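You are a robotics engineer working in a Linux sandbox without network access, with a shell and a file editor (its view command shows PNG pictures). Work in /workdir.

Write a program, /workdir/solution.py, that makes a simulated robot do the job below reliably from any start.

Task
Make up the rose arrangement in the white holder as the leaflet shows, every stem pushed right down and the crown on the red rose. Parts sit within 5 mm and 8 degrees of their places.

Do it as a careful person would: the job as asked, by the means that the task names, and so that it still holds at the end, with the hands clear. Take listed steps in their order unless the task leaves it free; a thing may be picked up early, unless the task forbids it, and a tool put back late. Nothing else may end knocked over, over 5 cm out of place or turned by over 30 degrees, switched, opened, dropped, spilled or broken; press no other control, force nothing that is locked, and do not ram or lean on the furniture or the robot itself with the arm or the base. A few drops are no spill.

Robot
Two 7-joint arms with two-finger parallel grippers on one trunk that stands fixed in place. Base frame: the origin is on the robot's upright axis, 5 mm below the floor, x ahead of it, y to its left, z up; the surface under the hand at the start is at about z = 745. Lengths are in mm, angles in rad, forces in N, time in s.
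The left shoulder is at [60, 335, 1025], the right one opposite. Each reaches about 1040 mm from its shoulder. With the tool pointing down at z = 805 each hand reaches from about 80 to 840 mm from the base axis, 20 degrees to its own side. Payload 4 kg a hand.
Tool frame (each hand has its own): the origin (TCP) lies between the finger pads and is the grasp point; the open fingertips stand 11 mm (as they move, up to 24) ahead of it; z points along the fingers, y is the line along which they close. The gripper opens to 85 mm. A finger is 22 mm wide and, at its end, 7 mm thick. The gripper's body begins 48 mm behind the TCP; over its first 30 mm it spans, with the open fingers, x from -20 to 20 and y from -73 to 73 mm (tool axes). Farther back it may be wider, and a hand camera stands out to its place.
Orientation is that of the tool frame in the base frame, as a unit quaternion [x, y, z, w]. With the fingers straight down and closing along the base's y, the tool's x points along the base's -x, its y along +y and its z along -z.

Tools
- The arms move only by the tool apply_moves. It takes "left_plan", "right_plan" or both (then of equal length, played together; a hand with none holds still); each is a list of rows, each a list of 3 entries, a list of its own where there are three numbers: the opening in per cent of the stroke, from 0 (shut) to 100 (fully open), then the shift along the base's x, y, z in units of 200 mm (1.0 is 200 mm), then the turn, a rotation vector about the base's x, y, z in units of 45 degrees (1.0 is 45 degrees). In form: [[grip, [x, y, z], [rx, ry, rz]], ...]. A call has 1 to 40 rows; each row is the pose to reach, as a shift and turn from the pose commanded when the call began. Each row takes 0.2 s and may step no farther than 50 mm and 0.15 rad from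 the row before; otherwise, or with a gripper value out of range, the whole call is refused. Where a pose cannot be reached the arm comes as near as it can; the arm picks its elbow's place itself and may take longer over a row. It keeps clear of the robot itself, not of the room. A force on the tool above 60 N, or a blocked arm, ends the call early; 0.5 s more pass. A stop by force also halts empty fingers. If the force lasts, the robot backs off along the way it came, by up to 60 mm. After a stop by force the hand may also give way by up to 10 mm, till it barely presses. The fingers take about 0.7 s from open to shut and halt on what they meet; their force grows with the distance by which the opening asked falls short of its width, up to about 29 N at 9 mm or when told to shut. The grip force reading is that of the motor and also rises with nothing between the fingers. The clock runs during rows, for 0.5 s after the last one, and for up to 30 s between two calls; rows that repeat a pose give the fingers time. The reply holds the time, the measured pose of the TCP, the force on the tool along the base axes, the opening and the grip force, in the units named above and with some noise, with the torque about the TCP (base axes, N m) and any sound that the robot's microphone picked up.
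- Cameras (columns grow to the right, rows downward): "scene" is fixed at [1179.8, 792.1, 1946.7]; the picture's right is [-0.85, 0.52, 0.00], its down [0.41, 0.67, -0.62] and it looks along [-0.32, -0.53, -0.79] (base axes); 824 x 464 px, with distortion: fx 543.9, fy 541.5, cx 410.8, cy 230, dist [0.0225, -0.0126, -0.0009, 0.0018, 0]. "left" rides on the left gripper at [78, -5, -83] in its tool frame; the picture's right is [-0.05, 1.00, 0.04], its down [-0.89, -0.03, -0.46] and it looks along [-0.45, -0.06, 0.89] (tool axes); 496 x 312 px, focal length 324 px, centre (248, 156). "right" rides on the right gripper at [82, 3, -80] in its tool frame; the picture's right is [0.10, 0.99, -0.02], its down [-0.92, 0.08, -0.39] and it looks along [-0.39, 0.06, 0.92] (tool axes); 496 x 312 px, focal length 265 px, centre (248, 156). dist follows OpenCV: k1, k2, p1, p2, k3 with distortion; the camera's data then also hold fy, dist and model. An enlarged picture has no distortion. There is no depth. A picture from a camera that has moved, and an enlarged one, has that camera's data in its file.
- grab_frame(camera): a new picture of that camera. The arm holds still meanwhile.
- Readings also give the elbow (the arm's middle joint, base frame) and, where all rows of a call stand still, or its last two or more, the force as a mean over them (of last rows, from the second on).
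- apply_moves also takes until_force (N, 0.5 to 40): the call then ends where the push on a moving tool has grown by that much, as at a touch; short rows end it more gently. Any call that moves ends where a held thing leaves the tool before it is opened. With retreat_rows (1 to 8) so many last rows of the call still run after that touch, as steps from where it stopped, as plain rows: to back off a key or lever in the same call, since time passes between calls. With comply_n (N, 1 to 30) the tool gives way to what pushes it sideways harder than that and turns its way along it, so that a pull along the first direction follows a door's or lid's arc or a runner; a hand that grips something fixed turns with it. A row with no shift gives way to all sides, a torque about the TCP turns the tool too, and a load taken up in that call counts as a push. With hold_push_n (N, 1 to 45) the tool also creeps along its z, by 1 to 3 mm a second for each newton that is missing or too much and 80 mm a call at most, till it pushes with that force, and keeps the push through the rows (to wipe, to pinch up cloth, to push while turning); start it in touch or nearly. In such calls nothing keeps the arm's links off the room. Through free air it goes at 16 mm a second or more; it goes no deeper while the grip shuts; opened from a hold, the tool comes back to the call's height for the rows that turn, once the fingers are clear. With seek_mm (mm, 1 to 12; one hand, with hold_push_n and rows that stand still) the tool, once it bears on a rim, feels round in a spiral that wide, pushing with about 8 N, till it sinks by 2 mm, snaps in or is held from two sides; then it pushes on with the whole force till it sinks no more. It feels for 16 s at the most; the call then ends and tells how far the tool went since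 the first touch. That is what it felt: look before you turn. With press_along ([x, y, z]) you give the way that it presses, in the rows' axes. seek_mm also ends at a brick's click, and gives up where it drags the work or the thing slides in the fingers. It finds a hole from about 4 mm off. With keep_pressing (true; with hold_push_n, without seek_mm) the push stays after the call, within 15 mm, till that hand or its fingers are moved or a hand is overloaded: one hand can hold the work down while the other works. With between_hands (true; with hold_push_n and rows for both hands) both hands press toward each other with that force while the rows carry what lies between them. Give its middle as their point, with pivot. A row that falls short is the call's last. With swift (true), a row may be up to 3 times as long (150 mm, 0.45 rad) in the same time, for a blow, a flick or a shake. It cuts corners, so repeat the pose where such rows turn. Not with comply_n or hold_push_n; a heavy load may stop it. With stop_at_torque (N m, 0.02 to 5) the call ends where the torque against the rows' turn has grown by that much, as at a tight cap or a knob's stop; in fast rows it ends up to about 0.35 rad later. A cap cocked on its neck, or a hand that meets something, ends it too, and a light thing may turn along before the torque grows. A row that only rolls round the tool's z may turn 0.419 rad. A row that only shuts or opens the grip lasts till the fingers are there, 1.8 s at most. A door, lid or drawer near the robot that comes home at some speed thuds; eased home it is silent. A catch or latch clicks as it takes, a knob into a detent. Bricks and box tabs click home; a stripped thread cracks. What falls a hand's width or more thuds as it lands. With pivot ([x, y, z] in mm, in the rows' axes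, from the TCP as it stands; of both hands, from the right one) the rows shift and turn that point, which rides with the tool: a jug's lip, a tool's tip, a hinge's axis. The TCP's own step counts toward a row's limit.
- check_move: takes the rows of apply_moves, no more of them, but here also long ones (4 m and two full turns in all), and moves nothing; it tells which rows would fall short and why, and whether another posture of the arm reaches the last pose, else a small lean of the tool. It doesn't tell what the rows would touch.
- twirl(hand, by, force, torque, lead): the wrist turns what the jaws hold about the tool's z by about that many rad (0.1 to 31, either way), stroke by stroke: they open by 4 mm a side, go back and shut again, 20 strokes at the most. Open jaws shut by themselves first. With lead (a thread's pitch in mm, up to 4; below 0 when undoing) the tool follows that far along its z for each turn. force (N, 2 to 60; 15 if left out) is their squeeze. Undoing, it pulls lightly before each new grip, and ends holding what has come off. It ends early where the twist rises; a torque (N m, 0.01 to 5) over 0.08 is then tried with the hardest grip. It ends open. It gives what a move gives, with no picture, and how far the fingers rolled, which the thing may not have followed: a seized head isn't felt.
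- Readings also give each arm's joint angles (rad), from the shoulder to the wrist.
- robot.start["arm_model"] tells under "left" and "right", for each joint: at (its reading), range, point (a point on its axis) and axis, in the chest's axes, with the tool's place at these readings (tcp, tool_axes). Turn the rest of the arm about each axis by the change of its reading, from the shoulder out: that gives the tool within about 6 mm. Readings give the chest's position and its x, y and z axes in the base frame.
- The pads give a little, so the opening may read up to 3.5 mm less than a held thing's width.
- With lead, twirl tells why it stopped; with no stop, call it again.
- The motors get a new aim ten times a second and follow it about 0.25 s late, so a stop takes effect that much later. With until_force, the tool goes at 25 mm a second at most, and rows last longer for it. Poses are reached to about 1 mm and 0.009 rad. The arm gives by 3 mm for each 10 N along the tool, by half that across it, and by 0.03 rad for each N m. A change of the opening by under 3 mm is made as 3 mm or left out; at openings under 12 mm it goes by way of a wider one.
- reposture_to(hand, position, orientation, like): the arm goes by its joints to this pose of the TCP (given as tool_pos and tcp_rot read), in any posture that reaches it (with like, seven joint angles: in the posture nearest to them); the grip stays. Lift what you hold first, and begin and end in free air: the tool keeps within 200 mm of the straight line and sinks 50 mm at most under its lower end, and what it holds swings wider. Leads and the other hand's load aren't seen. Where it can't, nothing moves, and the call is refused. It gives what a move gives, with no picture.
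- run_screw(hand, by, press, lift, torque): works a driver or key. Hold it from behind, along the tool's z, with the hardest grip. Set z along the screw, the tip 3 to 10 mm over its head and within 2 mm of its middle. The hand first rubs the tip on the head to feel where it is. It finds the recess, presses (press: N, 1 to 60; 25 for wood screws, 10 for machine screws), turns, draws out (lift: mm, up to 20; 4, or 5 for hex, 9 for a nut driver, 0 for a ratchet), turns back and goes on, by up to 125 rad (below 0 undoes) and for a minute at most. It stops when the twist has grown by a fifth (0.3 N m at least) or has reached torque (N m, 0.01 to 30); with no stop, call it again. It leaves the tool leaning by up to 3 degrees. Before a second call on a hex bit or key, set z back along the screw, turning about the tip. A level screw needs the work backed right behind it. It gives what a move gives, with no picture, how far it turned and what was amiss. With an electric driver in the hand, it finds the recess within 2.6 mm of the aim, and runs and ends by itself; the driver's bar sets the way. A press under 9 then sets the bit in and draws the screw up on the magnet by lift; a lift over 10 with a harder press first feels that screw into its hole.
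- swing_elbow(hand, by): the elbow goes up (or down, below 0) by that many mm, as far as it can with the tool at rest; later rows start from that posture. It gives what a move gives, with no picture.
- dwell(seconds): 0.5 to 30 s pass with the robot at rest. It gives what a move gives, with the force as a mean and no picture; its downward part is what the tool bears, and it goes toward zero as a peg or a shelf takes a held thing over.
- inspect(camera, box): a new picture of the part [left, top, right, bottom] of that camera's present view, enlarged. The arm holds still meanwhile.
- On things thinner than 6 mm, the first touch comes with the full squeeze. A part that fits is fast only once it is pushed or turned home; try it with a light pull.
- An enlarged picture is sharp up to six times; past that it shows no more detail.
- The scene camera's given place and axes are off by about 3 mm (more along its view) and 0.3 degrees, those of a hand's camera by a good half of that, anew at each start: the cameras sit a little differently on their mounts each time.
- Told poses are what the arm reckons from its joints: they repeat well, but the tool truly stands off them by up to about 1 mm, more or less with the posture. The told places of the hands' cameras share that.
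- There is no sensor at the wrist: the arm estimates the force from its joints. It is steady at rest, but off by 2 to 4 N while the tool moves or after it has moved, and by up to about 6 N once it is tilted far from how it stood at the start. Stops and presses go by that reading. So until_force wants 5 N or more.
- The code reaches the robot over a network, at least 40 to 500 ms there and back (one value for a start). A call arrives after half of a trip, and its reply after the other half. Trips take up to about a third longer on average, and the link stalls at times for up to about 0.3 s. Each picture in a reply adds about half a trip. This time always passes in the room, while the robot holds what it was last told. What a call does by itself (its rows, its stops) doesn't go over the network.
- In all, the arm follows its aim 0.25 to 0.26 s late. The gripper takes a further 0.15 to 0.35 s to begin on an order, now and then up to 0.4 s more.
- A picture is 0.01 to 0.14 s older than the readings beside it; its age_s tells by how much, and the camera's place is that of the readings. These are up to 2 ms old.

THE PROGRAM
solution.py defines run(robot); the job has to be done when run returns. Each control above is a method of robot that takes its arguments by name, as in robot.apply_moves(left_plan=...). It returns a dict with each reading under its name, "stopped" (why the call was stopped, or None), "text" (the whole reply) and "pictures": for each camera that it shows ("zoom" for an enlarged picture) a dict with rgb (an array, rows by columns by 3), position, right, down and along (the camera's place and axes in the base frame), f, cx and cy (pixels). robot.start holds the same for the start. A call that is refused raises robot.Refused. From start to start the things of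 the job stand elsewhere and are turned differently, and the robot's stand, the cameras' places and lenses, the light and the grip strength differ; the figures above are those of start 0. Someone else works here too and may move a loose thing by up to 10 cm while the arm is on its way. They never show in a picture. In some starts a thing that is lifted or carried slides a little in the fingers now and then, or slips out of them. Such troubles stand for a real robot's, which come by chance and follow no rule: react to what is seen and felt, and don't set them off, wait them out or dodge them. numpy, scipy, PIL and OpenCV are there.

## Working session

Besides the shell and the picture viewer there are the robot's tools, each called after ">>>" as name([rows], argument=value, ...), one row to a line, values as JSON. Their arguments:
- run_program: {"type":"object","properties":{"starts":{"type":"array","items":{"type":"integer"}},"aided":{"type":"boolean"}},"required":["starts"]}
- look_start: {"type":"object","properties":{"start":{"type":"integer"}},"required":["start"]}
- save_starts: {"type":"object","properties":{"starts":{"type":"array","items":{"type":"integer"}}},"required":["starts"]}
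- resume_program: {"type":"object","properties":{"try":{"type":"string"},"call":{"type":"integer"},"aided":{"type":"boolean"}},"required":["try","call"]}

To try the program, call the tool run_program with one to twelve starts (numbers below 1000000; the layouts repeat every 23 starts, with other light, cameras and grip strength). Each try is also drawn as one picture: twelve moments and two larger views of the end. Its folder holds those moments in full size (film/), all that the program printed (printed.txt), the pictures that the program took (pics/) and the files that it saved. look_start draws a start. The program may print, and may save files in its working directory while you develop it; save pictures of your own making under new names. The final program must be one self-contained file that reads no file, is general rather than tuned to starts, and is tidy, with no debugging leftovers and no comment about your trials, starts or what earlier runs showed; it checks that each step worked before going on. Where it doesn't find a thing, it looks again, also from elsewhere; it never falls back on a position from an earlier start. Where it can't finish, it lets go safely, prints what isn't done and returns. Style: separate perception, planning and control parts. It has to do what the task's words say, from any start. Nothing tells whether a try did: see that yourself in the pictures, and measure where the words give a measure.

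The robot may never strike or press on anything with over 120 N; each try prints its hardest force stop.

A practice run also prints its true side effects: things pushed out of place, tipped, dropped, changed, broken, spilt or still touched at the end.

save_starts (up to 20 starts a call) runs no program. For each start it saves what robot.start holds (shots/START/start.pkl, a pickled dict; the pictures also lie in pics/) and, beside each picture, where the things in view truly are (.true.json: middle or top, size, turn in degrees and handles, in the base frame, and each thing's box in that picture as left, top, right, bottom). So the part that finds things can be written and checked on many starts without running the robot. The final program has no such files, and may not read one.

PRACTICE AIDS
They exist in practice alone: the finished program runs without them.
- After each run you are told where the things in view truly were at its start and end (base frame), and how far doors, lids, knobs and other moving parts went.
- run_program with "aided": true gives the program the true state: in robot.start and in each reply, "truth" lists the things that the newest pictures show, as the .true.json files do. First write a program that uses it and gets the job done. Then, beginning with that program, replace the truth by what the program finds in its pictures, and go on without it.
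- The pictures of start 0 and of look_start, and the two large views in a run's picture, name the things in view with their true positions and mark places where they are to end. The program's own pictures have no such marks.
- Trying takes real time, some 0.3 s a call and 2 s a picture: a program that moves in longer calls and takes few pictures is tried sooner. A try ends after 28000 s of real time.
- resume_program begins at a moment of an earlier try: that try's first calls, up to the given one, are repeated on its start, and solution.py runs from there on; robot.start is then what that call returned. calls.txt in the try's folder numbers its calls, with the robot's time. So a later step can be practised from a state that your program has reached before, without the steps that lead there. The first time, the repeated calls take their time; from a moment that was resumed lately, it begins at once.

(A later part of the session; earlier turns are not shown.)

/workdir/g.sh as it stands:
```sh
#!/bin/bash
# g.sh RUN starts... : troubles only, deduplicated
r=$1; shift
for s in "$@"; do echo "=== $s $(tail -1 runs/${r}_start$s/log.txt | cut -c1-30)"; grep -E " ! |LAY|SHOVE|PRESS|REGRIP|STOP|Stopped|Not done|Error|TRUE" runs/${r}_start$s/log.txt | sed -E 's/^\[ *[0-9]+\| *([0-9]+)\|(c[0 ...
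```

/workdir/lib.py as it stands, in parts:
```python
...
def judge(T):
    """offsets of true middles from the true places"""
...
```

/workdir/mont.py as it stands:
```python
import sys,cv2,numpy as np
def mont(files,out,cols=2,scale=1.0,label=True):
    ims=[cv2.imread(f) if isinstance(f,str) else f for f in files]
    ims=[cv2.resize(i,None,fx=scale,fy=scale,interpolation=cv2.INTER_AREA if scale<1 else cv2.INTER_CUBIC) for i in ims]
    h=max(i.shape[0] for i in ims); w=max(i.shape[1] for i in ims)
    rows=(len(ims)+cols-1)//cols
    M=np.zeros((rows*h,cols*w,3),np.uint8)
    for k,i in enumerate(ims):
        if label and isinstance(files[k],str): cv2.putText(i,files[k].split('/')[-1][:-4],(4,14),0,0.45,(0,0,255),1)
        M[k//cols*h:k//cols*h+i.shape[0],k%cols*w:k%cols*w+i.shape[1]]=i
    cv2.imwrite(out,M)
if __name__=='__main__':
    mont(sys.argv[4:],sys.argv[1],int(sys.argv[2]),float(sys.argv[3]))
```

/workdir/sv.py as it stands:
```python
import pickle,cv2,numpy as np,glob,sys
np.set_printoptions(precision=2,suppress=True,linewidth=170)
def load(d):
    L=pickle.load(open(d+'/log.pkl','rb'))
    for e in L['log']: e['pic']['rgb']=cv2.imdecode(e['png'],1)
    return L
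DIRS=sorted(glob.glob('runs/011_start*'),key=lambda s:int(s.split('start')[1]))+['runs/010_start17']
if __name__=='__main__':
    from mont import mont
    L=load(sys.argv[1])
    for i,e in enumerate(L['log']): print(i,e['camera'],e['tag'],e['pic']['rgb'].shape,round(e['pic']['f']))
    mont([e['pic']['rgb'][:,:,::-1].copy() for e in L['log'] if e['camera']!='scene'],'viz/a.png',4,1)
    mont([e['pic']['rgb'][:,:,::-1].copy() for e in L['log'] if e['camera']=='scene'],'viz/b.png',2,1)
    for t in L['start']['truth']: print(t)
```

>>> run_program(starts=[46,67,54,49,60,55,48,51,52,56,57,59], aided=true)

```text
start 46: the program ran to its end; ended at 1140 s after 607 calls; force stops 0; side effects: none; picture: runs/014_start46/film.png
truly, at the start (base frame, mm): flower holder middle [701.0, 56.0, 795.0], turned -56.0 degrees; pleated frill middle [858.0, 329.0, 778.0], turned -150.0 degrees; cream stem rose middle [396.0, -123.0, 767.0], turned 24.0 degrees; cream stem rose middle [417.0, -298.0, 767.0], turned -133.0 degrees; cream stem rose middle [661.0, -22.0, 783.0], turned -163.0 degrees; cream stem rose middle [581.0, -195.0, 795.0], turned 162.0 degrees; cream stem rose middle [651.0, -195.0, 795.0], turned -63.0 degrees; cream stem rose middle [619.0, -257.0, 795.0], turned -6.0 degrees; red stem rose middle [548.0, -259.0, 808.0], turned -111.0 degrees; butterfly pick middle [720.0, -193.0, 818.0], turned -118.0 degrees; butterfly pick middle [688.0, -253.0, 818.0], turned -118.0 degrees; butterfly pick middle [656.0, -313.0, 818.0], turned -118.0 degrees; little crown middle [727.0, 223.0, 756.0], turned -138.0 degrees; stem block middle [599.0, -206.0, 764.0], turned -118.0 degrees
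truly, at the end (base frame, mm): flower holder middle [701.0, 57.0, 795.0], turned -56.0 degrees; pleated frill middle [701.0, 58.0, 849.0], turned -179.0 degrees; cream stem rose middle [647.0, 54.0, 846.0], turned 82.0 degrees; cream stem rose middle [755.0, 62.0, 846.0], turned -124.0 degrees; cream stem rose middle [726.0, 105.0, 846.0], turned -92.0 degrees; cream stem rose middle [673.0, 101.0, 846.0], turned -177.0 degrees; cream stem rose middle [676.0, 10.0, 846.0], turned -21.0 degrees; cream stem rose middle [732.0, 12.0, 846.0], turned 35.0 degrees; red stem rose middle [701.0, 57.0, 859.0], turned -80.0 degrees; butterfly pick middle [643.0, 87.0, 869.0], turned -117.0 degrees; butterfly pick middle [705.0, -9.0, 869.0], turned -178.0 degrees; butterfly pick middle [753.0, 91.0, 869.0], turned -56.0 degrees; little crown middle [701.0, 57.0, 913.0], turned -104.0 degrees
The arrangement is complete.

start 67: the program ran to its end; ended at 1162 s after 671 calls; force stops 0; side effects: none; picture: runs/014_start67/film.png
truly, at the start (base frame, mm): flower holder middle [740.0, -82.0, 792.0], turned -149.0 degrees; pleated frill middle [935.0, 134.0, 775.0], turned 38.0 degrees; cream stem rose middle [615.0, -78.0, 763.0], turned -145.0 degrees; cream stem rose middle [501.0, -29.0, 779.0], turned 83.0 degrees; cream stem rose middle [635.0, -162.0, 763.0], turned 39.0 degrees; cream stem rose middle [527.0, -214.0, 793.0], turned 155.0 degrees; cream stem rose middle [591.0, -254.0, 793.0], turned -122.0 degrees; cream stem rose middle [525.0, -290.0, 793.0], turned -64.0 degrees; red stem rose middle [459.0, -248.0, 805.0], turned -144.0 degrees; butterfly pick middle [642.0, -297.0, 817.0], turned -152.0 degrees; butterfly pick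 middle [582.0, -323.0, 816.0], turned -152.0 degrees; butterfly pick middle [516.0, -363.0, 817.0], turned -152.0 degrees; little crown middle [581.0, 83.0, 751.0], turned 1.0 degrees; stem block middle [537.0, -237.0, 760.0], turned -152.0 degrees
truly, at the end (base frame, mm): flower holder middle [741.0, -81.0, 792.0], turned -147.0 degrees; pleated frill middle [740.0, -82.0, 849.0], turned 18.0 degrees; cream stem rose middle [790.0, -105.0, 846.0], turned 138.0 degrees; cream stem rose middle [742.0, -135.0, 846.0], turned -33.0 degrees; cream stem rose middle [787.0, -51.0, 846.0], turned 88.0 degrees; cream stem rose middle [693.0, -111.0, 846.0], turned -169.0 degrees; cream stem rose middle [738.0, -24.0, 846.0], turned -97.0 degrees; cream stem rose middle [690.0, -55.0, 846.0], turned 46.0 degrees; red stem rose middle [739.0, -81.0, 859.0], turned -140.0 degrees; butterfly pick middle [673.0, -84.0, 870.0], turned 93.0 degrees; butterfly pick middle [772.0, -21.0, 870.0], turned 149.0 degrees; butterfly pick middle [775.0, -141.0, 870.0], turned 32.0 degrees; little crown middle [736.0, -79.0, 915.0], turned 82.0 degrees
Not done: a crown isn't seen to sit true.

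start 54: the program ran to its end; ended at 1089 s after 643 calls; force stops 0; side effects: none; picture: runs/014_start54/film.png
truly, at the start (base frame, mm): flower holder middle [558.0, 434.0, 794.0], turned 11.0 degrees; pleated frill middle [650.0, 688.0, 777.0], turned 5.0 degrees; cream stem rose middle [327.0, 267.0, 765.0], turned -142.0 degrees; cream stem rose middle [290.0, 137.0, 765.0], turned 131.0 degrees; cream stem rose middle [539.0, 341.0, 781.0], turned 115.0 degrees; cream stem rose middle [424.0, 149.0, 794.0], turned 155.0 degrees; cream stem rose middle [552.0, 166.0, 795.0], turned -26.0 degrees; cream stem rose middle [562.0, 96.0, 794.0], turned 43.0 degrees; red stem rose middle [502.0, 49.0, 807.0], turned -85.0 degrees; butterfly pick middle [608.0, 204.0, 819.0], turned -81.0 degrees; butterfly pick middle [610.0, 138.0, 818.0], turned -81.0 degrees; butterfly pick middle [630.0, 62.0, 819.0], turned -81.0 degrees; little crown middle [340.0, 552.0, 753.0], turned -135.0 degrees; stem block middle [516.0, 124.0, 762.0], turned -81.0 degrees
truly, at the end (base frame, mm): flower holder middle [558.0, 434.0, 794.0], turned 11.0 degrees; pleated frill middle [558.0, 432.0, 851.0], turned 16.0 degrees; cream stem rose middle [612.0, 446.0, 848.0], turned 165.0 degrees; cream stem rose middle [577.0, 488.0, 848.0], turned 157.0 degrees; cream stem rose middle [521.0, 475.0, 848.0], turned -28.0 degrees; cream stem rose middle [504.0, 424.0, 848.0], turned -154.0 degrees; cream stem rose middle [541.0, 381.0, 848.0], turned 16.0 degrees; cream stem rose middle [595.0, 394.0, 848.0], turned 85.0 degrees; red stem rose middle [559.0, 436.0, 861.0], turned -73.0 degrees; butterfly pick middle [549.0, 502.0, 872.0], turned -171.0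 degrees; butterfly pick middle [623.0, 412.0, 872.0], turned -111.0 degrees; butterfly pick middle [506.0, 390.0, 872.0], turned -52.0 degrees; little crown middle [559.0, 438.0, 918.0], turned -154.0 degrees
The arrangement is complete.

start 49: the program ran to its end; ended at 1197 s after 623 calls; force stops 0; side effects: none; picture: runs/014_start49/film.png
truly, at the start (base frame, mm): flower holder middle [553.0, 387.0, 788.0], turned 3.0 degrees; pleated frill middle [611.0, 650.0, 770.0], turned 99.0 degrees; cream stem rose middle [394.0, 192.0, 788.0], turned 94.0 degrees; cream stem rose middle [384.0, 115.0, 788.0], turned 153.0 degrees; cream stem rose middle [463.0, 217.0, 788.0], turned 177.0 degrees; cream stem rose middle [456.0, 147.0, 788.0], turned -98.0 degrees; cream stem rose middle [522.0, 172.0, 788.0], turned -74.0 degrees; cream stem rose middle [761.0, 135.0, 759.0], turned -168.0 degrees; red stem rose middle [474.0, -10.0, 759.0], turned -58.0 degrees; butterfly pick middle [590.0, 203.0, 812.0], turned -97.0 degrees; butterfly pick middle [581.0, 132.0, 812.0], turned -97.0 degrees; butterfly pick middle [572.0, 63.0, 812.0], turned -97.0 degrees; little crown middle [374.0, 365.0, 747.0], turned -136.0 degrees; stem block middle [478.0, 142.0, 756.0], turned -97.0 degrees
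truly, at the end (base frame, mm): flower holder middle [553.0, 387.0, 788.0], turned 3.0 degrees; pleated frill middle [554.0, 386.0, 844.0], turned 108.0 degrees; cream stem rose middle [528.0, 337.0, 841.0], turned 116.0 degrees; cream stem rose middle [608.0, 390.0, 841.0], turned -166.0 degrees; cream stem rose middle [498.0, 384.0, 841.0], turned -132.0 degrees; cream stem rose middle [578.0, 436.0, 841.0], turned -47.0 degrees; cream stem rose middle [521.0, 434.0, 841.0], turned -84.0 degrees; cream stem rose middle [583.0, 339.0, 841.0], turned 169.0 degrees; red stem rose middle [554.0, 389.0, 854.0], turned 153.0 degrees; butterfly pick middle [496.0, 351.0, 865.0], turned -58.0 degrees; butterfly pick middle [549.0, 455.0, 865.0], turned 2.0 degrees; butterfly pick middle [613.0, 355.0, 865.0], turned -118.0 degrees; little crown middle [556.0, 393.0, 910.0], turned -98.0 degrees
Not done: a crown isn't seen to sit true.

start 60: the program ran to its end; ended at 1299 s after 789 calls; force stops 0; side effects: none; picture: runs/014_start60/film.png
truly, at the start (base frame, mm): flower holder middle [455.0, 521.0, 793.0], turned 77.0 degrees; pleated frill middle [433.0, 817.0, 776.0], turned 63.0 degrees; cream stem rose middle [406.0, 320.0, 794.0], turned 87.0 degrees; cream stem rose middle [274.0, 208.0, 765.0], turned 17.0 degrees; cream stem rose middle [603.0, 390.0, 758.0], turned 32.0 degrees; cream stem rose middle [456.0, 262.0, 794.0], turned -165.0 degrees; cream stem rose middle [653.0, 370.0, 780.0], turned -150.0 degrees; cream stem rose middle [507.0, 210.0, 794.0], turned -6.0 degrees; red stem rose middle [435.0, 192.0, 806.0], turned -100.0 degrees; butterfly pick middle [592.0, 299.0, 817.0], turned -108.0 degrees; butterfly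 pick middle [570.0, 232.0, 817.0], turned -108.0 degrees; butterfly pick middle [550.0, 166.0, 817.0], turned -108.0 degrees; little crown middle [285.0, 572.0, 753.0], turned -52.0 degrees; stem block middle [478.0, 257.0, 761.0], turned -108.0 degrees
truly, at the end (base frame, mm): flower holder middle [455.0, 521.0, 793.0], turned 77.0 degrees; pleated frill middle [455.0, 521.0, 849.0], turned 63.0 degrees; cream stem rose middle [442.0, 466.0, 846.0], turned 152.0 degrees; cream stem rose middle [494.0, 482.0, 846.0], turned 59.0 degrees; cream stem rose middle [467.0, 575.0, 846.0], turned -21.0 degrees; cream stem rose middle [402.0, 503.0, 846.0], turned -149.0 degrees; cream stem rose middle [414.0, 557.0, 846.0], turned -105.0 degrees; cream stem rose middle [506.0, 537.0, 846.0], turned 60.0 degrees; red stem rose middle [454.0, 520.0, 859.0], turned -95.0 degrees; butterfly pick middle [386.0, 540.0, 870.0], turned -101.0 degrees; butterfly pick middle [476.0, 457.0, 869.0], turned -161.0 degrees; butterfly pick middle [500.0, 569.0, 869.0], turned -44.0 degrees; little crown middle [454.0, 518.0, 914.0], turned -162.0 degrees
The arrangement is complete.

start 55: the program ran to its end; ended at 1101 s after 649 calls; force stops 0; side effects: none; picture: runs/014_start55/film.png
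truly, at the start (base frame, mm): flower holder middle [712.0, 61.0, 787.0], turned -115.0 degrees; pleated frill middle [906.0, 256.0, 770.0], turned -153.0 degrees; cream stem rose middle [462.0, -76.0, 778.0], turned -47.0 degrees; cream stem rose middle [412.0, -183.0, 787.0], turned 96.0 degrees; cream stem rose middle [586.0, -92.0, 758.0], turned 95.0 degrees; cream stem rose middle [483.0, -198.0, 787.0], turned 179.0 degrees; cream stem rose middle [650.0, -126.0, 753.0], turned 43.0 degrees; cream stem rose middle [510.0, -267.0, 787.0], turned 0.0 degrees; red stem rose middle [438.0, -257.0, 800.0], turned -123.0 degrees; butterfly pick middle [627.0, -225.0, 811.0], turned -131.0 degrees; butterfly pick middle [581.0, -279.0, 811.0], turned -131.0 degrees; butterfly pick middle [536.0, -332.0, 811.0], turned -131.0 degrees; little crown middle [727.0, 292.0, 746.0], turned -101.0 degrees; stem block middle [502.0, -214.0, 755.0], turned -131.0 degrees; rose arrangement leaflet middle [852.0, -202.0, 866.0], turned -135.0 degrees
truly, at the end (base frame, mm): flower holder middle [713.0, 60.0, 787.0], turned -115.0 degrees; pleated frill middle [713.0, 62.0, 843.0], turned 176.0 degrees; cream stem rose middle [691.0, 10.0, 840.0], turned -7.0 degrees; cream stem rose middle [658.0, 54.0, 840.0], turned 119.0 degrees; cream stem rose middle [744.0, 14.0, 840.0], turned 50.0 degrees; cream stem rose middle [682.0, 106.0, 840.0], turned -176.0 degrees; cream stem rose middle [769.0, 64.0, 840.0], turned 178.0 degrees; cream stem rose middle [735.0, 111.0, 840.0], turned 32.0 degrees; red stem rose middle [711.0, 60.0, 853.0], turned -61.0 degrees; butterfly pick middle [774.0, 28.0, 864.0], turned -112.0 degrees; butterfly pick middle [623.0, -225.0,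 811.0], turned -92.0 degrees; butterfly pick middle [703.0, 125.0, 864.0], turned -174.0 degrees; little crown middle [727.0, 292.0, 746.0], turned -101.0 degrees
Not done: 1 x butterfly not placed; 1 x crown not placed.

start 48: the program ran to its end; ended at 1184 s after 642 calls; force stops 0; side effects: none; picture: runs/014_start48/film.png
truly, at the start (base frame, mm): flower holder middle [653.0, 287.0, 794.0], turned 123.0 degrees; pleated frill middle [812.0, 531.0, 778.0], turned -151.0 degrees; cream stem rose middle [464.0, 158.0, 767.0], turned 112.0 degrees; cream stem rose middle [329.0, 38.0, 767.0], turned 88.0 degrees; cream stem rose middle [564.0, 1.0, 794.0], turned -170.0 degrees; cream stem rose middle [537.0, -58.0, 794.0], turned 173.0 degrees; cream stem rose middle [604.0, -55.0, 794.0], turned -85.0 degrees; cream stem rose middle [578.0, -118.0, 794.0], turned -12.0 degrees; red stem rose middle [509.0, -124.0, 806.0], turned -107.0 degrees; butterfly pick middle [670.0, -43.0, 817.0], turned -114.0 degrees; butterfly pick middle [641.0, -104.0, 817.0], turned -114.0 degrees; butterfly pick middle [614.0, -164.0, 817.0], turned -115.0 degrees; little crown middle [514.0, 356.0, 755.0], turned -62.0 degrees
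truly, at the end (base frame, mm): flower holder middle [653.0, 287.0, 794.0], turned 123.0 degrees; pleated frill middle [654.0, 285.0, 847.0], turned -157.0 degrees; cream stem rose middle [680.0, 242.0, 844.0], turned 137.0 degrees; cream stem rose middle [630.0, 241.0, 844.0], turned 47.0 degrees; cream stem rose middle [678.0, 334.0, 844.0], turned -162.0 degrees; cream stem rose middle [704.0, 288.0, 844.0], turned -130.0 degrees; cream stem rose middle [600.0, 284.0, 844.0], turned 43.0 degrees; cream stem rose middle [623.0, 330.0, 844.0], turned -154.0 degrees; red stem rose middle [653.0, 287.0, 856.0], turned -16.0 degrees; butterfly pick middle [710.0, 257.0, 867.0], turned 62.0 degrees; butterfly pick middle [601.0, 247.0, 867.0], turned -57.0 degrees; butterfly pick middle [648.0, 345.0, 867.0], turned 2.0 degrees; little crown middle [654.0, 287.0, 909.0], turned 108.0 degrees
The arrangement is complete.

start 51: the program ran to its end; ended at 1022 s after 623 calls; force stops 0; side effects: none; picture: runs/014_start51/film.png
truly, at the start (base frame, mm): flower holder middle [526.0, 107.0, 794.0], turned -93.0 degrees; pleated frill middle [447.0, 352.0, 778.0], turned 8.0 degrees; cream stem rose middle [343.0, 54.0, 767.0], turned -98.0 degrees; cream stem rose middle [423.0, -167.0, 767.0], turned -14.0 degrees; cream stem rose middle [559.0, -73.0, 795.0], turned -133.0 degrees; cream stem rose middle [549.0, -143.0, 795.0], turned -135.0 degrees; cream stem rose middle [615.0, -116.0, 795.0], turned -165.0 degrees; cream stem rose middle [609.0, -187.0, 795.0], turned 21.0 degrees; red stem rose middle [542.0, -211.0, 807.0], turned -57.0 degrees; butterfly pick middle [675.0, -96.0, 817.0], turned -96.0 degrees; butterfly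 pick middle [662.0, -156.0, 817.0], turned -96.0 degrees; butterfly pick middle [661.0, -228.0, 817.0], turned -96.0 degrees; little crown middle [364.0, 193.0, 756.0], turned 33.0 degrees; stem block middle [573.0, -147.0, 764.0], turned -96.0 degrees; rose arrangement leaflet middle [836.0, 173.0, 869.0], turned -74.0 degrees
truly, at the end (base frame, mm): flower holder middle [527.0, 106.0, 794.0], turned -93.0 degrees; pleated frill middle [526.0, 104.0, 847.0], turned -31.0 degrees; cream stem rose middle [483.0, 133.0, 845.0], turned -134.0 degrees; cream stem rose middle [571.0, 76.0, 845.0], turned -119.0 degrees; cream stem rose middle [573.0, 128.0, 845.0], turned -111.0 degrees; cream stem rose middle [480.0, 81.0, 845.0], turned -152.0 degrees; cream stem rose middle [524.0, 54.0, 845.0], turned -152.0 degrees; cream stem rose middle [529.0, 157.0, 845.0], turned 42.0 degrees; red stem rose middle [525.0, 107.0, 857.0], turned -44.0 degrees; butterfly pick middle [493.0, 52.0, 867.0], turned -33.0 degrees; butterfly pick middle [497.0, 159.0, 867.0], turned 28.0 degrees; butterfly pick middle [587.0, 101.0, 867.0], turned -93.0 degrees; little crown middle [524.0, 107.0, 909.0], turned -34.0 degrees
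The arrangement is complete.

start 52: the program ran to its end; ended at 1037 s after 584 calls; force stops 0; side effects: none; picture: runs/014_start52/film.png
truly, at the start (base frame, mm): flower holder middle [688.0, 222.0, 795.0], turned -63.0 degrees; pleated frill middle [818.0, 505.0, 779.0], turned -34.0 degrees; cream stem rose middle [369.0, 100.0, 768.0], turned -26.0 degrees; cream stem rose middle [319.0, -18.0, 768.0], turned -163.0 degrees; cream stem rose middle [576.0, 102.0, 796.0], turned 159.0 degrees; cream stem rose middle [533.0, 44.0, 796.0], turned -165.0 degrees; cream stem rose middle [603.0, 33.0, 796.0], turned -66.0 degrees; cream stem rose middle [561.0, -22.0, 796.0], turned -70.0 degrees; red stem rose middle [477.0, -115.0, 768.0], turned -108.0 degrees; butterfly pick middle [667.0, 30.0, 818.0], turned -126.0 degrees; butterfly pick middle [634.0, -24.0, 819.0], turned -126.0 degrees; butterfly pick middle [593.0, -78.0, 819.0], turned -126.0 degrees; little crown middle [536.0, 316.0, 756.0], turned 76.0 degrees; stem block middle [552.0, 29.0, 765.0], turned -126.0 degrees
truly, at the end (base frame, mm): flower holder middle [691.0, 219.0, 795.0], turned -63.0 degrees; pleated frill middle [691.0, 220.0, 849.0], turned -56.0 degrees; cream stem rose middle [714.0, 172.0, 847.0], turned 14.0 degrees; cream stem rose middle [662.0, 175.0, 847.0], turned 90.0 degrees; cream stem rose middle [667.0, 265.0, 847.0], turned 174.0 degrees; cream stem rose middle [636.0, 221.0, 847.0], turned -150.0 degrees; cream stem rose middle [744.0, 216.0, 847.0], turned -12.0 degrees; cream stem rose middle [720.0, 262.0, 847.0], turned -37.0 degrees; red stem rose middle [689.0, 220.0, 859.0], turned 26.0 degrees; butterfly pick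 middle [636.0, 253.0, 869.0], turned -126.0 degrees; butterfly pick middle [686.0, 155.0, 869.0], turned 176.0 degrees; butterfly pick middle [742.0, 252.0, 870.0], turned -62.0 degrees; little crown middle [686.0, 222.0, 912.0], turned 119.0 degrees
The arrangement is complete.

start 56: the program ran to its end; ended at 1140 s after 630 calls; force stops 0; side effects: none; picture: runs/014_start56/film.png
truly, at the start (base frame, mm): flower holder middle [548.0, 424.0, 790.0], turned 18.0 degrees; pleated frill middle [653.0, 684.0, 773.0], turned -33.0 degrees; cream stem rose middle [381.0, 213.0, 791.0], turned 79.0 degrees; cream stem rose middle [324.0, 29.0, 762.0], turned 72.0 degrees; cream stem rose middle [454.0, 238.0, 791.0], turned 173.0 degrees; cream stem rose middle [442.0, 162.0, 791.0], turned -102.0 degrees; cream stem rose middle [510.0, 187.0, 791.0], turned -46.0 degrees; cream stem rose middle [519.0, -6.0, 762.0], turned 71.0 degrees; red stem rose middle [460.0, 56.0, 800.0], turned -46.0 degrees; butterfly pick middle [575.0, 217.0, 815.0], turned -100.0 degrees; butterfly pick middle [562.0, 146.0, 815.0], turned -101.0 degrees; butterfly pick middle [549.0, 77.0, 815.0], turned -101.0 degrees; little crown middle [349.0, 397.0, 749.0], turned -162.0 degrees; stem block middle [464.0, 160.0, 758.0], turned -101.0 degrees
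truly, at the end (base frame, mm): flower holder middle [548.0, 424.0, 790.0], turned 18.0 degrees; pleated frill middle [548.0, 425.0, 847.0], turned -43.0 degrees; cream stem rose middle [381.0, 213.0, 791.0], turned 79.0 degrees; cream stem rose middle [601.0, 441.0, 844.0], turned 166.0 degrees; cream stem rose middle [589.0, 387.0, 844.0], turned -178.0 degrees; cream stem rose middle [560.0, 478.0, 844.0], turned -104.0 degrees; cream stem rose middle [704.0, 596.0, 761.0], turned 61.0 degrees; cream stem rose middle [519.0, -6.0, 762.0], turned 71.0 degrees; red stem rose middle [460.0, 56.0, 800.0], turned -46.0 degrees; butterfly pick middle [575.0, 217.0, 815.0], turned -101.0 degrees; butterfly pick middle [561.0, 146.0, 815.0], turned -101.0 degrees; butterfly pick middle [549.0, 78.0, 815.0], turned -101.0 degrees; little crown middle [349.0, 397.0, 749.0], turned -162.0 degrees; stem block middle [464.0, 160.0, 758.0], turned -101.0 degrees; rose arrangement leaflet middle [856.0, 277.0, 861.0], turned -100.0 degrees
Not done: 3 x cream rose not placed; 1 x red rose not placed; 3 x butterfly not placed; 1 x crown not placed.

start 57: the program ran to its end; ended at 963 s after 522 calls; force stops 0; side effects: none; picture: runs/014_start57/film.png
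truly, at the start (base frame, mm): flower holder middle [676.0, -108.0, 800.0], turned -42.0 degrees; pleated frill middle [903.0, 125.0, 783.0], turned 55.0 degrees; cream stem rose middle [400.0, -132.0, 772.0], turned 134.0 degrees; cream stem rose middle [296.0, -232.0, 772.0], turned 56.0 degrees; cream stem rose middle [571.0, -216.0, 800.0], turned 131.0 degrees; cream stem rose middle [515.0, -261.0, 800.0], turned -174.0 degrees; cream stem rose middle [582.0, -285.0, 800.0], turned -67.0 degrees; cream stem rose middle [383.0, -363.0, 772.0], turned 60.0 degrees; red stem rose middle [459.0, -304.0, 813.0], turned -135.0 degrees; butterfly pick middle [648.0, -314.0, 824.0], turned -143.0 degrees; butterfly pick middle [589.0, -350.0, 824.0], turned -143.0 degrees; butterfly pick middle [535.0, -391.0, 824.0], turned -143.0 degrees; little crown middle [726.0, 159.0, 760.0], turned -22.0 degrees; stem block middle [530.0, -277.0, 769.0], turned -143.0 degrees
truly, at the end (base frame, mm): flower holder middle [676.0, -108.0, 800.0], turned -42.0 degrees; pleated frill middle [678.0, -108.0, 855.0], turned 25.0 degrees; cream stem rose middle [665.0, -159.0, 852.0], turned 101.0 degrees; cream stem rose middle [625.0, -124.0, 852.0], turned 59.0 degrees; cream stem rose middle [726.0, -92.0, 852.0], turned 73.0 degrees; cream stem rose middle [637.0, -71.0, 852.0], turned 34.0 degrees; cream stem rose middle [717.0, -144.0, 852.0], turned -5.0 degrees; cream stem rose middle [688.0, -57.0, 852.0], turned 60.0 degrees; red stem rose middle [676.0, -106.0, 864.0], turned -12.0 degrees; butterfly pick middle [613.0, -94.0, 875.0], turned -101.0 degrees; butterfly pick middle [720.0, -59.0, 875.0], turned 138.0 degrees; butterfly pick middle [697.0, -174.0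, 875.0], turned -162.0 degrees; little crown middle [677.0, -104.0, 919.0], turned 11.0 degrees
The arrangement is complete.

start 59: the program ran to its end; ended at 955 s after 599 calls; force stops 0; side effects: none; picture: runs/014_start59/film.png
truly, at the start (base frame, mm): flower holder middle [456.0, 513.0, 793.0], turned 79.0 degrees; pleated frill middle [384.0, 818.0, 776.0], turned -169.0 degrees; cream stem rose middle [378.0, 270.0, 794.0], turned 93.0 degrees; cream stem rose middle [259.0, 137.0, 765.0], turned 18.0 degrees; cream stem rose middle [442.0, 308.0, 794.0], turned 143.0 degrees; cream stem rose middle [443.0, 235.0, 794.0], turned -126.0 degrees; cream stem rose middle [508.0, 277.0, 794.0], turned -42.0 degrees; cream stem rose middle [508.0, 203.0, 794.0], turned -5.0 degrees; red stem rose middle [382.0, 81.0, 765.0], turned 89.0 degrees; butterfly pick middle [559.0, 313.0, 817.0], turned -87.0 degrees; butterfly pick middle [567.0, 249.0, 818.0], turned -86.0 degrees; butterfly pick middle [572.0, 179.0, 818.0], turned -86.0 degrees; little crown middle [308.0, 445.0, 753.0], turned 41.0 degrees; stem block middle [467.0, 237.0, 762.0], turned -87.0 degrees
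truly, at the end (base frame, mm): flower holder middle [457.0, 511.0, 793.0], turned 76.0 degrees; pleated frill middle [456.0, 510.0, 849.0], turned -171.0 degrees; cream stem rose middle [405.0, 496.0, 846.0], turned 157.0 degrees; cream stem rose middle [496.0, 472.0, 846.0], turned 38.0 degrees; cream stem rose middle [510.0, 526.0, 846.0], turned 163.0 degrees; cream stem rose middle [443.0, 459.0, 846.0], turned -93.0 degrees; cream stem rose middle [471.0, 564.0, 846.0], turned 30.0 degrees; cream stem rose middle [417.0, 550.0, 846.0], turned 38.0 degrees; red stem rose middle [456.0, 510.0, 859.0], turned -144.0 degrees; butterfly pick middle [474.0, 452.0, 870.0], turned -163.0 degrees; butterfly pick middle [391.0, 533.0, 871.0], turned -100.0 degrees; butterfly pick middle [502.0, 562.0, 870.0], turned -40.0 degrees; little crown middle [456.0, 508.0, 915.0], turned 101.0 degrees
The arrangement is complete.
```

```bash
cd /workdir && cp -r src src_bak3 && cat > j.py <<'EOF'
from lib import *
import glob
for d in sorted(glob.glob('runs/%s_start*'%sys.argv[1])):
    L=pickle.load(open(d+'/log.pkl','rb')); print(d[-3:],judge(L['end']) if L['end'] else '')
EOF
python3 j.py 014; ./g.sh 014 46 67 54 49 60 55 48 51 52 56 57 59 | grep -v REGRIP | head -90
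```

```text
t46 fri1.0/0 cre1.5/0 cre1.9/3 cre2.0/0 cre1.8/0 cre2.0/3 cre1.9/3 red1.4/0 but1.9/0y-1 but1.5/0y-2 but3.5/2y0 cro2.2/0
t48 fri2.3/0 cre2.0/0 cre0.6/3 cre1.7/3 cre1.9/3 cre1.3/0 cre1.8/3 red0.2/0 but1.2/0y-1 but5.5/4y0 but6.0/3y-1 cro1.2/0
t49 fri1.4/0 cre1.2/2 cre0.7/0 cre0.7/0 cre0.7/0 cre2.3/4 cre2.0/2 red2.4/2 but1.5/1y-1 but1.2/1y-1 but1.7/0y-1 cro6.9/2
t51 fri2.3/0 cre1.5/3 cre2.0/4 cre1.7/4 cre1.9/4 cre0.9/0 cre1.3/0 red2.4/3 but1.1/0y0 but4.1/2y1 but4.2/3y0 cro3.2/3
t52 fri1.3/0 cre1.2/0 cre0.8/0 cre1.2/0 cre2.6/4 cre0.9/0 cre1.5/0 red2.3/4 but1.5/1y-3 but1.8/1y-1 but7.8/5y1 cro5.9/4
t54 fri2.0/0 cre1.7/4 cre1.8/3 cre1.3/2 cre1.1/0 cre1.4/0 cre2.2/2 red2.4/1 but4.2/2y-2 but0.9/1y-2 but1.3/0y-3 cro4.5/1
t55 fri2.0/0 cre1.4/0 cre1.6/3 cre1.6/3 cre1.6/0 cre2.0/4 cre2.1/3 red2.3/4 but3.9/2y3 but4.8/2y1
t56 fri1.0/0 cre0.9/4 cre0.7/0 cre0.9/3
t57 fri2.0/0 cre1.4/2 cre0.9/0 cre1.1/3 cre1.6/0 cre1.6/2 cre1.6/3 red2.0/1 but1.6/0y1 but0.9/1y0 but3.7/2y0 cro4.5/1
t59 fri1.7/0 cre0.5/0 cre1.2/0 cre0.7/0 cre1.2/3 cre0.9/0 cre1.4/4 red1.4/2 but5.7/4y1 but6.0/4y4 but3.2/1y4 cro3.4/2
t60 fri0.1/0 cre2.2/2 cre2.2/3 cre1.2/3 cre2.4/2 cre1.8/3 cre1.3/0 red1.8/2 but5.5/3y2 but1.4/0y2 but1.4/0y-1 cro3.4/2
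t67 fri1.4/0 cre1.4/0 cre2.4/2 cre0.8/0 cre1.7/0 cre1.9/2 cre2.0/0 red2.2/1 but1.1/0y0 but1.3/1y-4 but4.3/1y-1 cro5.5/1
=== 46 [ 963|1139|c606|p129] END
c273 p65 ! Trouble the cream rose isn't seen where it was
c322 p76 LAY [ 433.4 -124.   778.6]
=== 67 [1072|1161|c670|p146] END
c307 p72 SHOVE right cre(649,-179,764 t90|83/81) cost -1.0 [-50.   86.6   0. ]
c312 p74 ! Trouble the cream rose isn't seen where it was
c339 p83 SHOVE right cre(698,-224,763 t92|78/78) cost -2.9 [ 63.8 -17.1   0. ]
c387 p92 LAY [600.9  10.7 773.3]
c593 p131 ! NoWay there is no clear way for the left arm
=== 54 [1046|1088|c642|p135] END
c274 p64 LAY [377.6 295.8 773. ]
c363 p79 LAY [331.8 244.3 776.7]
c366 p79 ! NoWay the right arm has no room to change its posture
c367 p79 ! NoWay the right arm can't change its posture: it found no way there; nothing moved
=== 49 [1064|1196|c622|p155] END
c120 p35 ! NoWay the right arm has no room to change its posture
c120 p35 ! NoWay the right arm has no room to change its posture
c120 p35 ! NoWay the right arm has no room to change its posture
c534 p123 ! Trouble no crown is to be seen
c578 p139 ! Trouble no crown is to be seen
=== 60 [1133|1298|c788|p183] END
c252 p58 LAY [452.3 745.9 775. ]
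c287 p65 ! NoWay the left arm has no room to change its posture
c339 p74 LAY [501.5 739.4 777.7]
c388 p82 ! NoWay the left arm has no room to change its posture
c388 p82 ! NoWay the left arm has no room to change its posture
c612 p130 ! Trouble no crown is to be seen
c650 p141 ! Trouble the grasp on the crown failed
c692 p152 ! Trouble the grasp on the crown failed
c734 p165 ! NoWay the crown lies a little otherwise
c742 p167 ! Trouble the crown isn't seen where it was
=== 55 [1064|1100|c648|p131] END
c258 p62 LAY [577.9 -74.9 767.9]
c338 p77 LAY [580.2 -74.6 769.7]
c396 p85 ! NoWay the left arm can't change its posture: it found no way there; nothing moved
c397 p85 ! NoWay the left arm can't change its posture: it found no way there; nothing moved
c398 p85 ! NoWay the left arm can't change its posture: it found no way there; nothing moved
c413 p88 ! NoWay there is no clear way for the left arm
c413 p88 ! NoWay there is no clear way for the left arm
c413 p88 ! NoWay there is no clear way for the left arm
c413 p88 LAY [844.4 204.6 762.9]
c413 p88 LAY [574.4 -65.4 762.9]
c413 p88 LAY [ 704.  -119.3  762.9]
c413 p88 LAY [799.4 249.6 762.9]
c413 p88 LAY [845.3 248.1 765.3]
c413 p88 LAY [529.4 -20.4 762.9]
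c413 p88 ! Trouble there is no place to lay the cream rose down
c413 p88 LAY [839.  240.7 762.9]
c413 p88 LAY [ 660.9 -119.3  765.3]
c413 p88 LAY [569.  -29.3 762.9]
c413 p88 LAY [615.5 -69.1 762.9]
c413 p88 LAY [844.4 204.6 762.9]
c413 p88 LAY [885.5 245.9 762.9]
c413 p88 ! Trouble there is no place to lay the cream rose down
c413 p88 LAY [843.7 249.2 762.9]
c413 p88 LAY [574.4 -65.4 762.9]
c413 p88 LAY [ 704.  -119.3  762.9]
c413 p88 LAY [844.4 159.6 762.9]
c413 p88 LAY [799.4 249.6 762.9]
c413 p88 LAY [530.  -36.8 765.3]
c413 p88 ! Trouble there is no place to lay the cream rose down
c413 p88 LAY [800.3 203.1 765.3]
c413 p88 LAY [529.4 -20.4 762.9]
c413 p88 LAY [885.5 200.9 762.9]
c413 p88 LAY [839.  240.7 762.9]
c413 p88 LAY [571.9 -78.6 765.3]
c413 p88 LAY [570.5 -24.1 762.9]
c413 p88 LAY [575.  -36.8 765.3]
c454 p97 ! NoWay the right arm has no room to change its posture
c454 p97 ! NoWay the right arm has no room to change its posture
c454 p97 ! NoWay the right arm has no room to change its posture
c637 p130 ! NoWay the butterfly lies a little otherwise
c644 p131 ! NoWay the butterfly lies a little otherwise
=== 48 [1061|1183|c641|p144] END
c66 p22 ! Trouble the frill isn't seen where it was
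c107 p35 ! NoWay there is no clear way for the right arm
c141 p42 ! NoWay there is no clear way for the right arm
c172 p49 ! Trouble the cream rose isn't seen where it was
c215 p59 ! NoWay the left arm has no room to change its posture
c215 p59 ! NoWay the left arm has no room to change its posture
=== 51 [ 920|1021|c622|p139] END
c57 p22 ! Trouble the frill isn't seen where it was
c106 p35 ! NoWay there is no clear way for the right arm
c114 p35 ! NoWay the right arm can't change its posture: it found no way there; nothing moved
c467 p106 ! Trouble the fingers didn't get to the butterfly
c508 p115 ! NoWay the right arm has no room to change its posture
=== 52 [ 960|1036|c583|p129] END
c140 p37 ! NoWay a pose is out of the right arm's reach
=== 56 [1063|1139|c629|p136] END
c120 p35 ! NoWay there is no clear way for the right arm
```

```bash
cd /workdir && cat > l.sh <<'EOF'
#!/bin/bash
# l.sh RUN_START c0 c1 : log lines between calls
f=runs/${1/_/_start}/log.txt
sed -E 's/^\[ *[0-9]+\| *[0-9]+\|c([0-9]+)\|(p[0-9]+)\] +/\1 \2 /' $f | awk -v a=$2 -v b=$3 '$1>=a && $1<=b' | tr -s ' ' | cut -c1-${4:-210}
EOF
chmod +x l.sh; ./l.sh 014_56 100 700 | grep -v "holder True" | head -90
```

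```text
103 p32 CHECK frill frill True fri^(548,425,873 t1|65/44) flaws -3.8 1.7 0.0 ERR [ 0. 0.4 -4.9] tilt 1.9/0 | seat ERR [-0.1 -0.5 -1.1] tilt 0.0/0
103 p32 PICK left cre(345,21,761 t89|76/66) cost 1.9 lean -55 w59 direct True
109 p33 again cre(345,22,761 t92|76/72) 0.73 moved [ 0. 0.8 -0.4] ERR [0.4 0. 0.1] tilt 92.5/90
113 p33 shut 46.1
114 p33 seat (2, 0)
118 p33 reposture
120 p35 held 2 False 9.9/6.3 tip moved [ 0.1 0.5 -0.1] swung 0.4 ERR [ 1.2 -0.4 1.3] tilt 0.5/3
120 p35 ! NoWay there is no clear way for the right arm
125 p36 held 3 False 5.8/3.8 tip moved [ 1. -4.6 1.2] swung 3.9 ERR [-0.6 -0.7 1.4] tilt 3.9/3
129 p36 seat (2, 0)
139 p38 stop stopped in row 7 (left hand): the force on the tool changed by as much as was asked; the commanded pose now lies on the row's line, as far along as the tool got
140 p38 shut 46.1
140 p38 push left 47.5 F [-0.9 -0.3 4. ] w 46.1
141 p38 seat (2, 0)
152 p42 held 2 False 9.9/6.3 tip moved [-0.6 0.5 -0.9] swung 0.9 ERR [-1.2 -0.6 1.6] tilt 0.7/3
154 p42 ! NoWay the right arm has no room to change its posture
154 p42 ! NoWay the right arm has no room to change its posture
154 p42 ! NoWay the right arm has no room to change its posture
155 p43 held 3 False 5.7/5.3 tip moved [-1.5 3.8 -1.8] swung 3.8 ERR [ 0. -0.5 1.3] tilt 3.6/3
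159 p43 seat (2, 0)
170 p45 shut 46.1
170 p45 push left 47.7 F [-0.3 -2.2 4.1] w 46.1
171 p45 seat (2, 0)
178 p45 ! NoWay the right arm has no room to change its posture
178 p45 ! NoWay the right arm has no room to change its posture
178 p45 ! NoWay the right arm has no room to change its posture
182 p49 held 2 False 9.9/6.3 tip moved [-0.3 -3.5 -0.6] swung 3.0 ERR [-0.4 -1.2 1. ] tilt 2.9/4
184 p49 ! NoWay the right arm has no room to change its posture
184 p49 ! NoWay the right arm has no room to change its posture
184 p49 ! NoWay the right arm has no room to change its posture
185 p50 held 3 False 5.4/3.4 tip moved [ 1.5 -2.8 2.2] swung 3.6 ERR [ 0.1 -0.5 1. ] tilt 3.6/4
185 p50 ! NoWay there is no clear way for the right arm
185 p50 ! NoWay there is no clear way for the right arm
185 p50 ! NoWay there is no clear way for the right arm
185 p50 ! NoWay there is no clear way for the right arm
185 p50 ! NoWay there is no clear way for the right arm
185 p50 ! NoWay there is no clear way for the right arm
185 p50 seat (2, 0)
190 p50 stop stopped in row 30 (left hand): the force on the tool changed by as much as was asked (hand on the other arm); the commanded pose now lies on the row's line, as far along as the tool got
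191 p50 shut 46.1
191 p50 push left 31.1 F [3.5 2.1 5.4] w 46.1
191 p50 ! Trouble the left hand met something on its way
191 p50 Setback: the left hand met something on its way.
191 p50 LAY [632.3 607.5 770.8]
199 p50 push left 3.2 F [0.4 0.6 2.5] w 46.1
208 p50 reposture
212 p52 ! NoWay there is no clear way for the right arm
212 p52 ! NoWay there is no clear way for the right arm
212 p52 ! NoWay there is no clear way for the right arm
212 p52 ! NoWay there is no clear way for the right arm
212 p52 ! NoWay there is no clear way for the right arm
212 p52 ! NoWay there is no clear way for the right arm
213 p53 ! NoWay there is no clear way for the right arm
213 p53 ! NoWay there is no clear way for the right arm
213 p53 ! NoWay there is no clear way for the right arm
213 p53 ! NoWay there is no clear way for the right arm
213 p53 ! NoWay there is no clear way for the right arm
213 p53 ! NoWay there is no clear way for the right arm
216 p54 ! NoWay there is no clear way for the right arm
216 p54 ! NoWay there is no clear way for the right arm
216 p54 ! NoWay there is no clear way for the right arm
216 p54 ! NoWay there is no clear way for the right arm
216 p54 ! NoWay there is no clear way for the right arm
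216 p54 ! NoWay there is no clear way for the right arm
219 p55 ! NoWay there is no clear way for the right arm
219 p55 ! NoWay there is no clear way for the right arm
219 p55 ! NoWay there is no clear way for the right arm
219 p55 ! NoWay there is no clear way for the right arm
219 p55 ! NoWay there is no clear way for the right arm
219 p55 ! NoWay there is no clear way for the right arm
222 p56 ! NoWay there is no clear way for the right arm
222 p56 ! NoWay there is no clear way for the right arm
222 p56 ! NoWay there is no clear way for the right arm
222 p56 ! NoWay there is no clear way for the right arm
222 p56 ! NoWay there is no clear way for the right arm
222 p56 ! NoWay there is no clear way for the right arm
225 p57 ! NoWay there is no clear way for the right arm
225 p57 ! NoWay there is no clear way for the right arm
225 p57 ! NoWay there is no clear way for the right arm
225 p57 ! NoWay there is no clear way for the right arm
225 p57 ! NoWay there is no clear way for the right arm
225 p57 ! NoWay there is no clear way for the right arm
228 p58 ! NoWay there is no clear way for the right arm
228 p58 ! NoWay there is no clear way for the right arm
228 p58 ! NoWay there is no clear way for the right arm
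228 p58 ! NoWay there is no clear way for the right arm
228 p58 ! NoWay there is no clear way for the right arm
228 p58 ! NoWay there is no clear way for the right arm
231 p59 stock True 7 lea(904,267,983 t0|66/57) blo(464,159,737 t0|74/61) red(486,80,798 t91|77/74) cre(639,608,759 t89|76/75) cre^(509,186,812 t2|81/70) cre^(454,238,812 t1|82/67) cre^(381,213,811 t2|85/62) cre
231 p59 PICK left cre(639,608,759 t89|76/75) cost 0.4 lean 25 w59 direct True
```

```bash
cd /workdir && sed -i 's/| tr -s/| uniq | tr -s/' l.sh; ./l.sh 014_56 231 700 150 | grep -v "holder True" | grep -v "no clear way" | head -70; grep -h " cm " runs/014_*/log.txt | cut -c25-330 | head -12;  grep -c " cm " runs/014_*/log.txt | tr '\n' ' '; cat v.py
```

```text
231 p59 stock True 7 lea(904,267,983 t0|66/57) blo(464,159,737 t0|74/61) red(486,80,798 t91|77/74) cre(639,608,759 t89|76/75) cre^(509,186,812 t2|81/7
231 p59 PICK left cre(639,608,759 t89|76/75) cost 0.4 lean 25 w59 direct True
235 p59 reposture
239 p60 again cre(639,607,760 t89|79/79) 0.80 moved [ 0.2 -0.2 0.7] ERR [ 0.4 -0.3 -0.7] tilt 89.8/90
243 p60 shut 45.1
244 p60 seat (1, 0)
251 p62 held 2 False 3.4/4.1 tip moved [ 0.7 1.1 -0. ] swung 0.9 ERR [ 0.2 -0.4 -0. ] tilt 1.1/1
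251 p62 seat (1, 0)
262 p64 stop stopped in row 28 (left hand): the force on the tool changed by as much as was asked; the commanded pose now lies on the row's line, as f
263 p64 shut 44.8
263 p64 push left 4.4 F [-3.8 1.6 3.5] w 44.8
276 p66 CHECK cream rose 1 True cre^(602,439,864 t2|99/88) flaws -0.1 2.9 0.0 ERR [ 0.4 0.3 -1.8] tilt 2.4/3 | seat ERR [-0.8 1.8 -1.8] tilt 0.0/3
276 p66 PICK right cre(541,-13,760 t91|69/62) cost 4.3 lean 65 w59 direct True
279 p66 PICK right cre(541,-13,760 t91|69/62) cost 4.5 lean -65 w59 direct True
280 p66 PICK right cre(541,-13,760 t91|69/62) cost 5.1 lean 65 w59 direct True
281 p66 PICK left cre(541,-13,760 t91|69/62) cost 5.3 lean 75 w59 direct True
285 p66 cm left hand would fall short: row 5, 6, 7, 8, 9, 10, 11, 12, 13 (row 5: the arm would meet the other arm; short by 20.0 mm and 0.07 rad; no c
286 p66 ! NoWay the left arm can't change its posture: it found no way there; nothing moved
286 p66 PICK left cre(541,-13,760 t91|69/62) cost 6.1 lean 75 w59 direct True
288 p66 cm left hand would fall short: row 7, 8, 9, 10, 11, 12, 13, 14, 15, 16, 17, 18 (row 7: the arm would meet the other arm; short by 21.0 mm and 
289 p66 ! NoWay the left arm can't change its posture: it found no way there; nothing moved
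289 p66 PICK left cre^(454,238,812 t1|82/67) cost 0.1 lean 14 w59 direct True
293 p67 again cre^(454,239,812 t1|82/74) 0.75 moved [-0. 1. 0.2] ERR [ 0.9 0.7 -0.9] tilt 1.9/2
297 p67 shut 46.1
298 p67 seat (5, 0)
299 p67 seat (4, 0)
299 p67 seat (6, 0)
305 p70 held 2 False 2.9/3.9 tip moved [0.3 0.4 0. ] swung 0.8 ERR [ 0. -0.2 -0.6] tilt 0.7/1
305 p70 seat (6, 0)
316 p72 shut 46.1
316 p72 push left 4.0 F [-0.7 -0.8 1.9] w 46.1
324 p74 CHECK cream rose 6 True cre^(589,387,865 t0|93/91) flaws 1.3 1.1 0.0 ERR [-0.4 0.3 -0.5] tilt 0.8/0 | seat ERR [-0.9 0.8 -1.8] tilt 0.0/0
324 p74 PICK left cre^(442,160,812 t3|79/64) cost 0.1 lean 15 w59 direct True
328 p75 again cre^(442,159,812 t4|80/75) 0.75 moved [ 0.4 -1.1 0. ] ERR [ 0.5 -1.1 -1. ] tilt 4.5/4
332 p75 shut 46.1
333 p75 seat (4, 0)
334 p75 LAY [628.8 609.5 766.4]
340 p75 stop stopped in row 14 (left hand): the force on the tool changed by as much as was asked; the commanded pose now lies on the row's line, as f
341 p75 shut 46.1
341 p75 push left 7.2 F [-2.1 -0.2 4.4] w 46.1
370 p84 stock True 7 lea(904,267,983 t0|66/57) blo(464,159,737 t0|74/61) cre(627,604,758 t90|79/73) red(486,80,799 t90|75/75) cre^(381,213,811 t2|85/6
370 p84 PICK left cre(627,604,758 t90|79/73) cost 0.6 lean 34 w59 direct True
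376 p85 again cre(627,603,760 t89|79/78) 0.78 moved [ 0.2 -0.3 1.4] ERR [ 0.3 -0. -0.9] tilt 89.5/90
380 p85 shut 44.8
381 p85 seat (3, 0)
386 p85 stop stopped in row 32 (left hand): the force on the tool changed by as much as was asked; the commanded pose now lies on the row's line, as f
387 p85 shut 44.8
387 p85 push left 47.0 F [-1.4 1.3 2.6] w 44.8
387 p85 ! Trouble the left hand met something on its way
387 p85 Setback: the left hand met something on its way.
387 p85 LAY [630. 608.9 765.9]
395 p85 push left 3.1 F [-2.4 1.3 5.9] w 44.8
424 p94 stock True 7 lea(904,267,983 t0|66/57) blo(464,159,737 t0|74/61) cre(637,607,761 t88|76/73) red(486,80,797 t90|75/73) cre^(381,213,811 t2|85/6
424 p94 PICK left cre(637,607,761 t88|76/73) cost 0.4 lean 24 w59 direct True
427 p94 ! NoWay the left arm has no room to change its posture
428 p94 reposture
432 p95 again cre(638,607,761 t90|80/80) 0.80 moved [ 0.3 0.6 -0.1] ERR [-0.6 1.4 0.5] tilt 90.5/90
436 p95 shut 45.6
437 p95 seat (2, 0)
442 p97 held 2 False 3.4/4.2 tip moved [ 0. -2.2 0.5] swung 1.6 ERR [ 0.5 -0.8 1.7] tilt 2.2/2
442 p97 seat (2, 0)
452 p99 stop stopped in row 27 (left hand): the force on the tool changed by as much as was asked; the commanded pose now lies on the row's line, as f
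453 p99 shut 45.6
453 p99 push left 5.9 F [ 0. -0.6 2.5] w 45.6
461 p101 CHECK cream rose 2 True cre^(561,477,865 t2|97/89) flaws 0.4 2.6 0.0 ERR [ 0.3 -0.5 -1.4] tilt 2.2/3 | seat ERR [-1.3 0.3 -1.8] tilt 0.0/3
461 p101 PICK left cre(541,-14,763 t84|75/68) cost 5.4 lean -65 w59 direct True
463 p101 cm left hand would fall short: row 22, 23, 24, 25, 26 (row 22: the arm would meet the other arm; short by 8.0 mm and 0.017 rad; no clear post
464 p101 reposture
465 p101 cm left hand would fall short: row 14, 15, 16, 17, 18 (row 14: the arm would meet the other arm; short by 10.0 mm and 0.017 rad; no clear pos
466 p101 reposture
m right hand would fall short: row 29, 30, 31, 32, 33, 34, 35, 36 (row 29: the arm would meet the robot's body; short by 8.0 mm and 0.035 rad; another posture of the arm reaches the last pose)
m right hand would fall short: row 21, 22, 23, 24, 25, 26, 27, 28 (row 21: the arm would meet the robot's body; short by 9.0 mm and 0.052 rad; no clear posture reaches the last pose from here; it does with the tool turned by [-0.052, 0.244, 0.087] rad about the base axes)
m right hand would fall short: row 13, 14, 15, 16, 17, 18, 19, 20 (row 13: the arm would meet the robot's body; short by 8.0 mm and 0.035 rad; no clear posture reaches the last pose from here; it does with the tool turned by [-0.052, 0.244, 0.087] rad about the base axes)
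m right hand would fall short: row 5, 6, 7, 8, 9, 10, 11, 12 (row 5: the arm would meet the robot's body; short by 9.0 mm and 0.052 rad; no clear posture reaches the last pose from here; it does with the tool turned by [-0.052, 0.244, 0.087] rad about the base axes)
m right hand would fall short: row 25, 29, 30, 31, 32, 33, 34, 35, 36, 37, 38, 39 (row 25: the arm would meet the other arm; short by 5.0 mm and 0.0 rad; another posture of the arm reaches the last pose)
m left hand would fall short: row 5, 6, 7, 8, 9, 10, 11, 12, 13 (row 5: the arm would meet the other arm; short by 20.0 mm and 0.07 rad; no clear posture reaches the last pose from here; it does with the tool turned by [-0.087, -0.244, 0.0] rad about the base axes)
m left hand would fall short: row 7, 8, 9, 10, 11, 12, 13, 14, 15, 16, 17, 18 (row 7: the arm would meet the other arm; short by 21.0 mm and 0.07 rad; no clear posture reaches the last pose from here; it does with the tool turned by [-0.087, -0.244, 0.0] rad about the base axes)
cm left hand would fall short: row 22, 23, 24, 25, 26 (row 22: the arm would meet the other arm; short by 8.0 mm and 0.017 rad; no clear posture reaches the last pose from here; it does with the tool turned by [0.087, -0.244, -0.017] rad about the base axes)
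cm left hand would fall short: row 14, 15, 16, 17, 18 (row 14: the arm would meet the other arm; short by 10.0 mm and 0.017 rad; no clear posture reaches the last pose from here; it does with the tool turned by [0.087, -0.244, -0.017] rad about the base axes)
cm left hand would fall short: row 6, 7, 8, 9, 10 (row 6: the arm would meet the other arm; short by 9.0 mm and 0.017 rad; no clear posture reaches the last pose from here; it does with the tool turned by [0.087, -0.244, -0.017] rad about the base axes)
runs/014_start46/log.txt:0 runs/014_start48/log.txt:0 runs/014_start49/log.txt:0 runs/014_start51/log.txt:4 runs/014_start52/log.txt:1 runs/014_start54/log.txt:0 runs/014_start55/log.txt:0 runs/014_start56/log.txt:5 runs/014_start57/log.txt:0 runs/014_start59/log.txt:0 runs/014_start60/log.txt:0 runs/014_start67/log.txt:0 from lib import *
R=Run(sys.argv[1]); I=[j for a in sys.argv[2:] for j in (range(int(a.split('-')[0]),int(a.split('-')[1])+1) if '-' in a else [int(a)])]
show([label(fitw(bgr(R.view(i)),*((496,330) if len(I)<10 else (400,260))),'%d %s %s'%(i,R.view(i).camera,R.view(i).tag)) for i in I],3 if len(I)<10 else 4)
```

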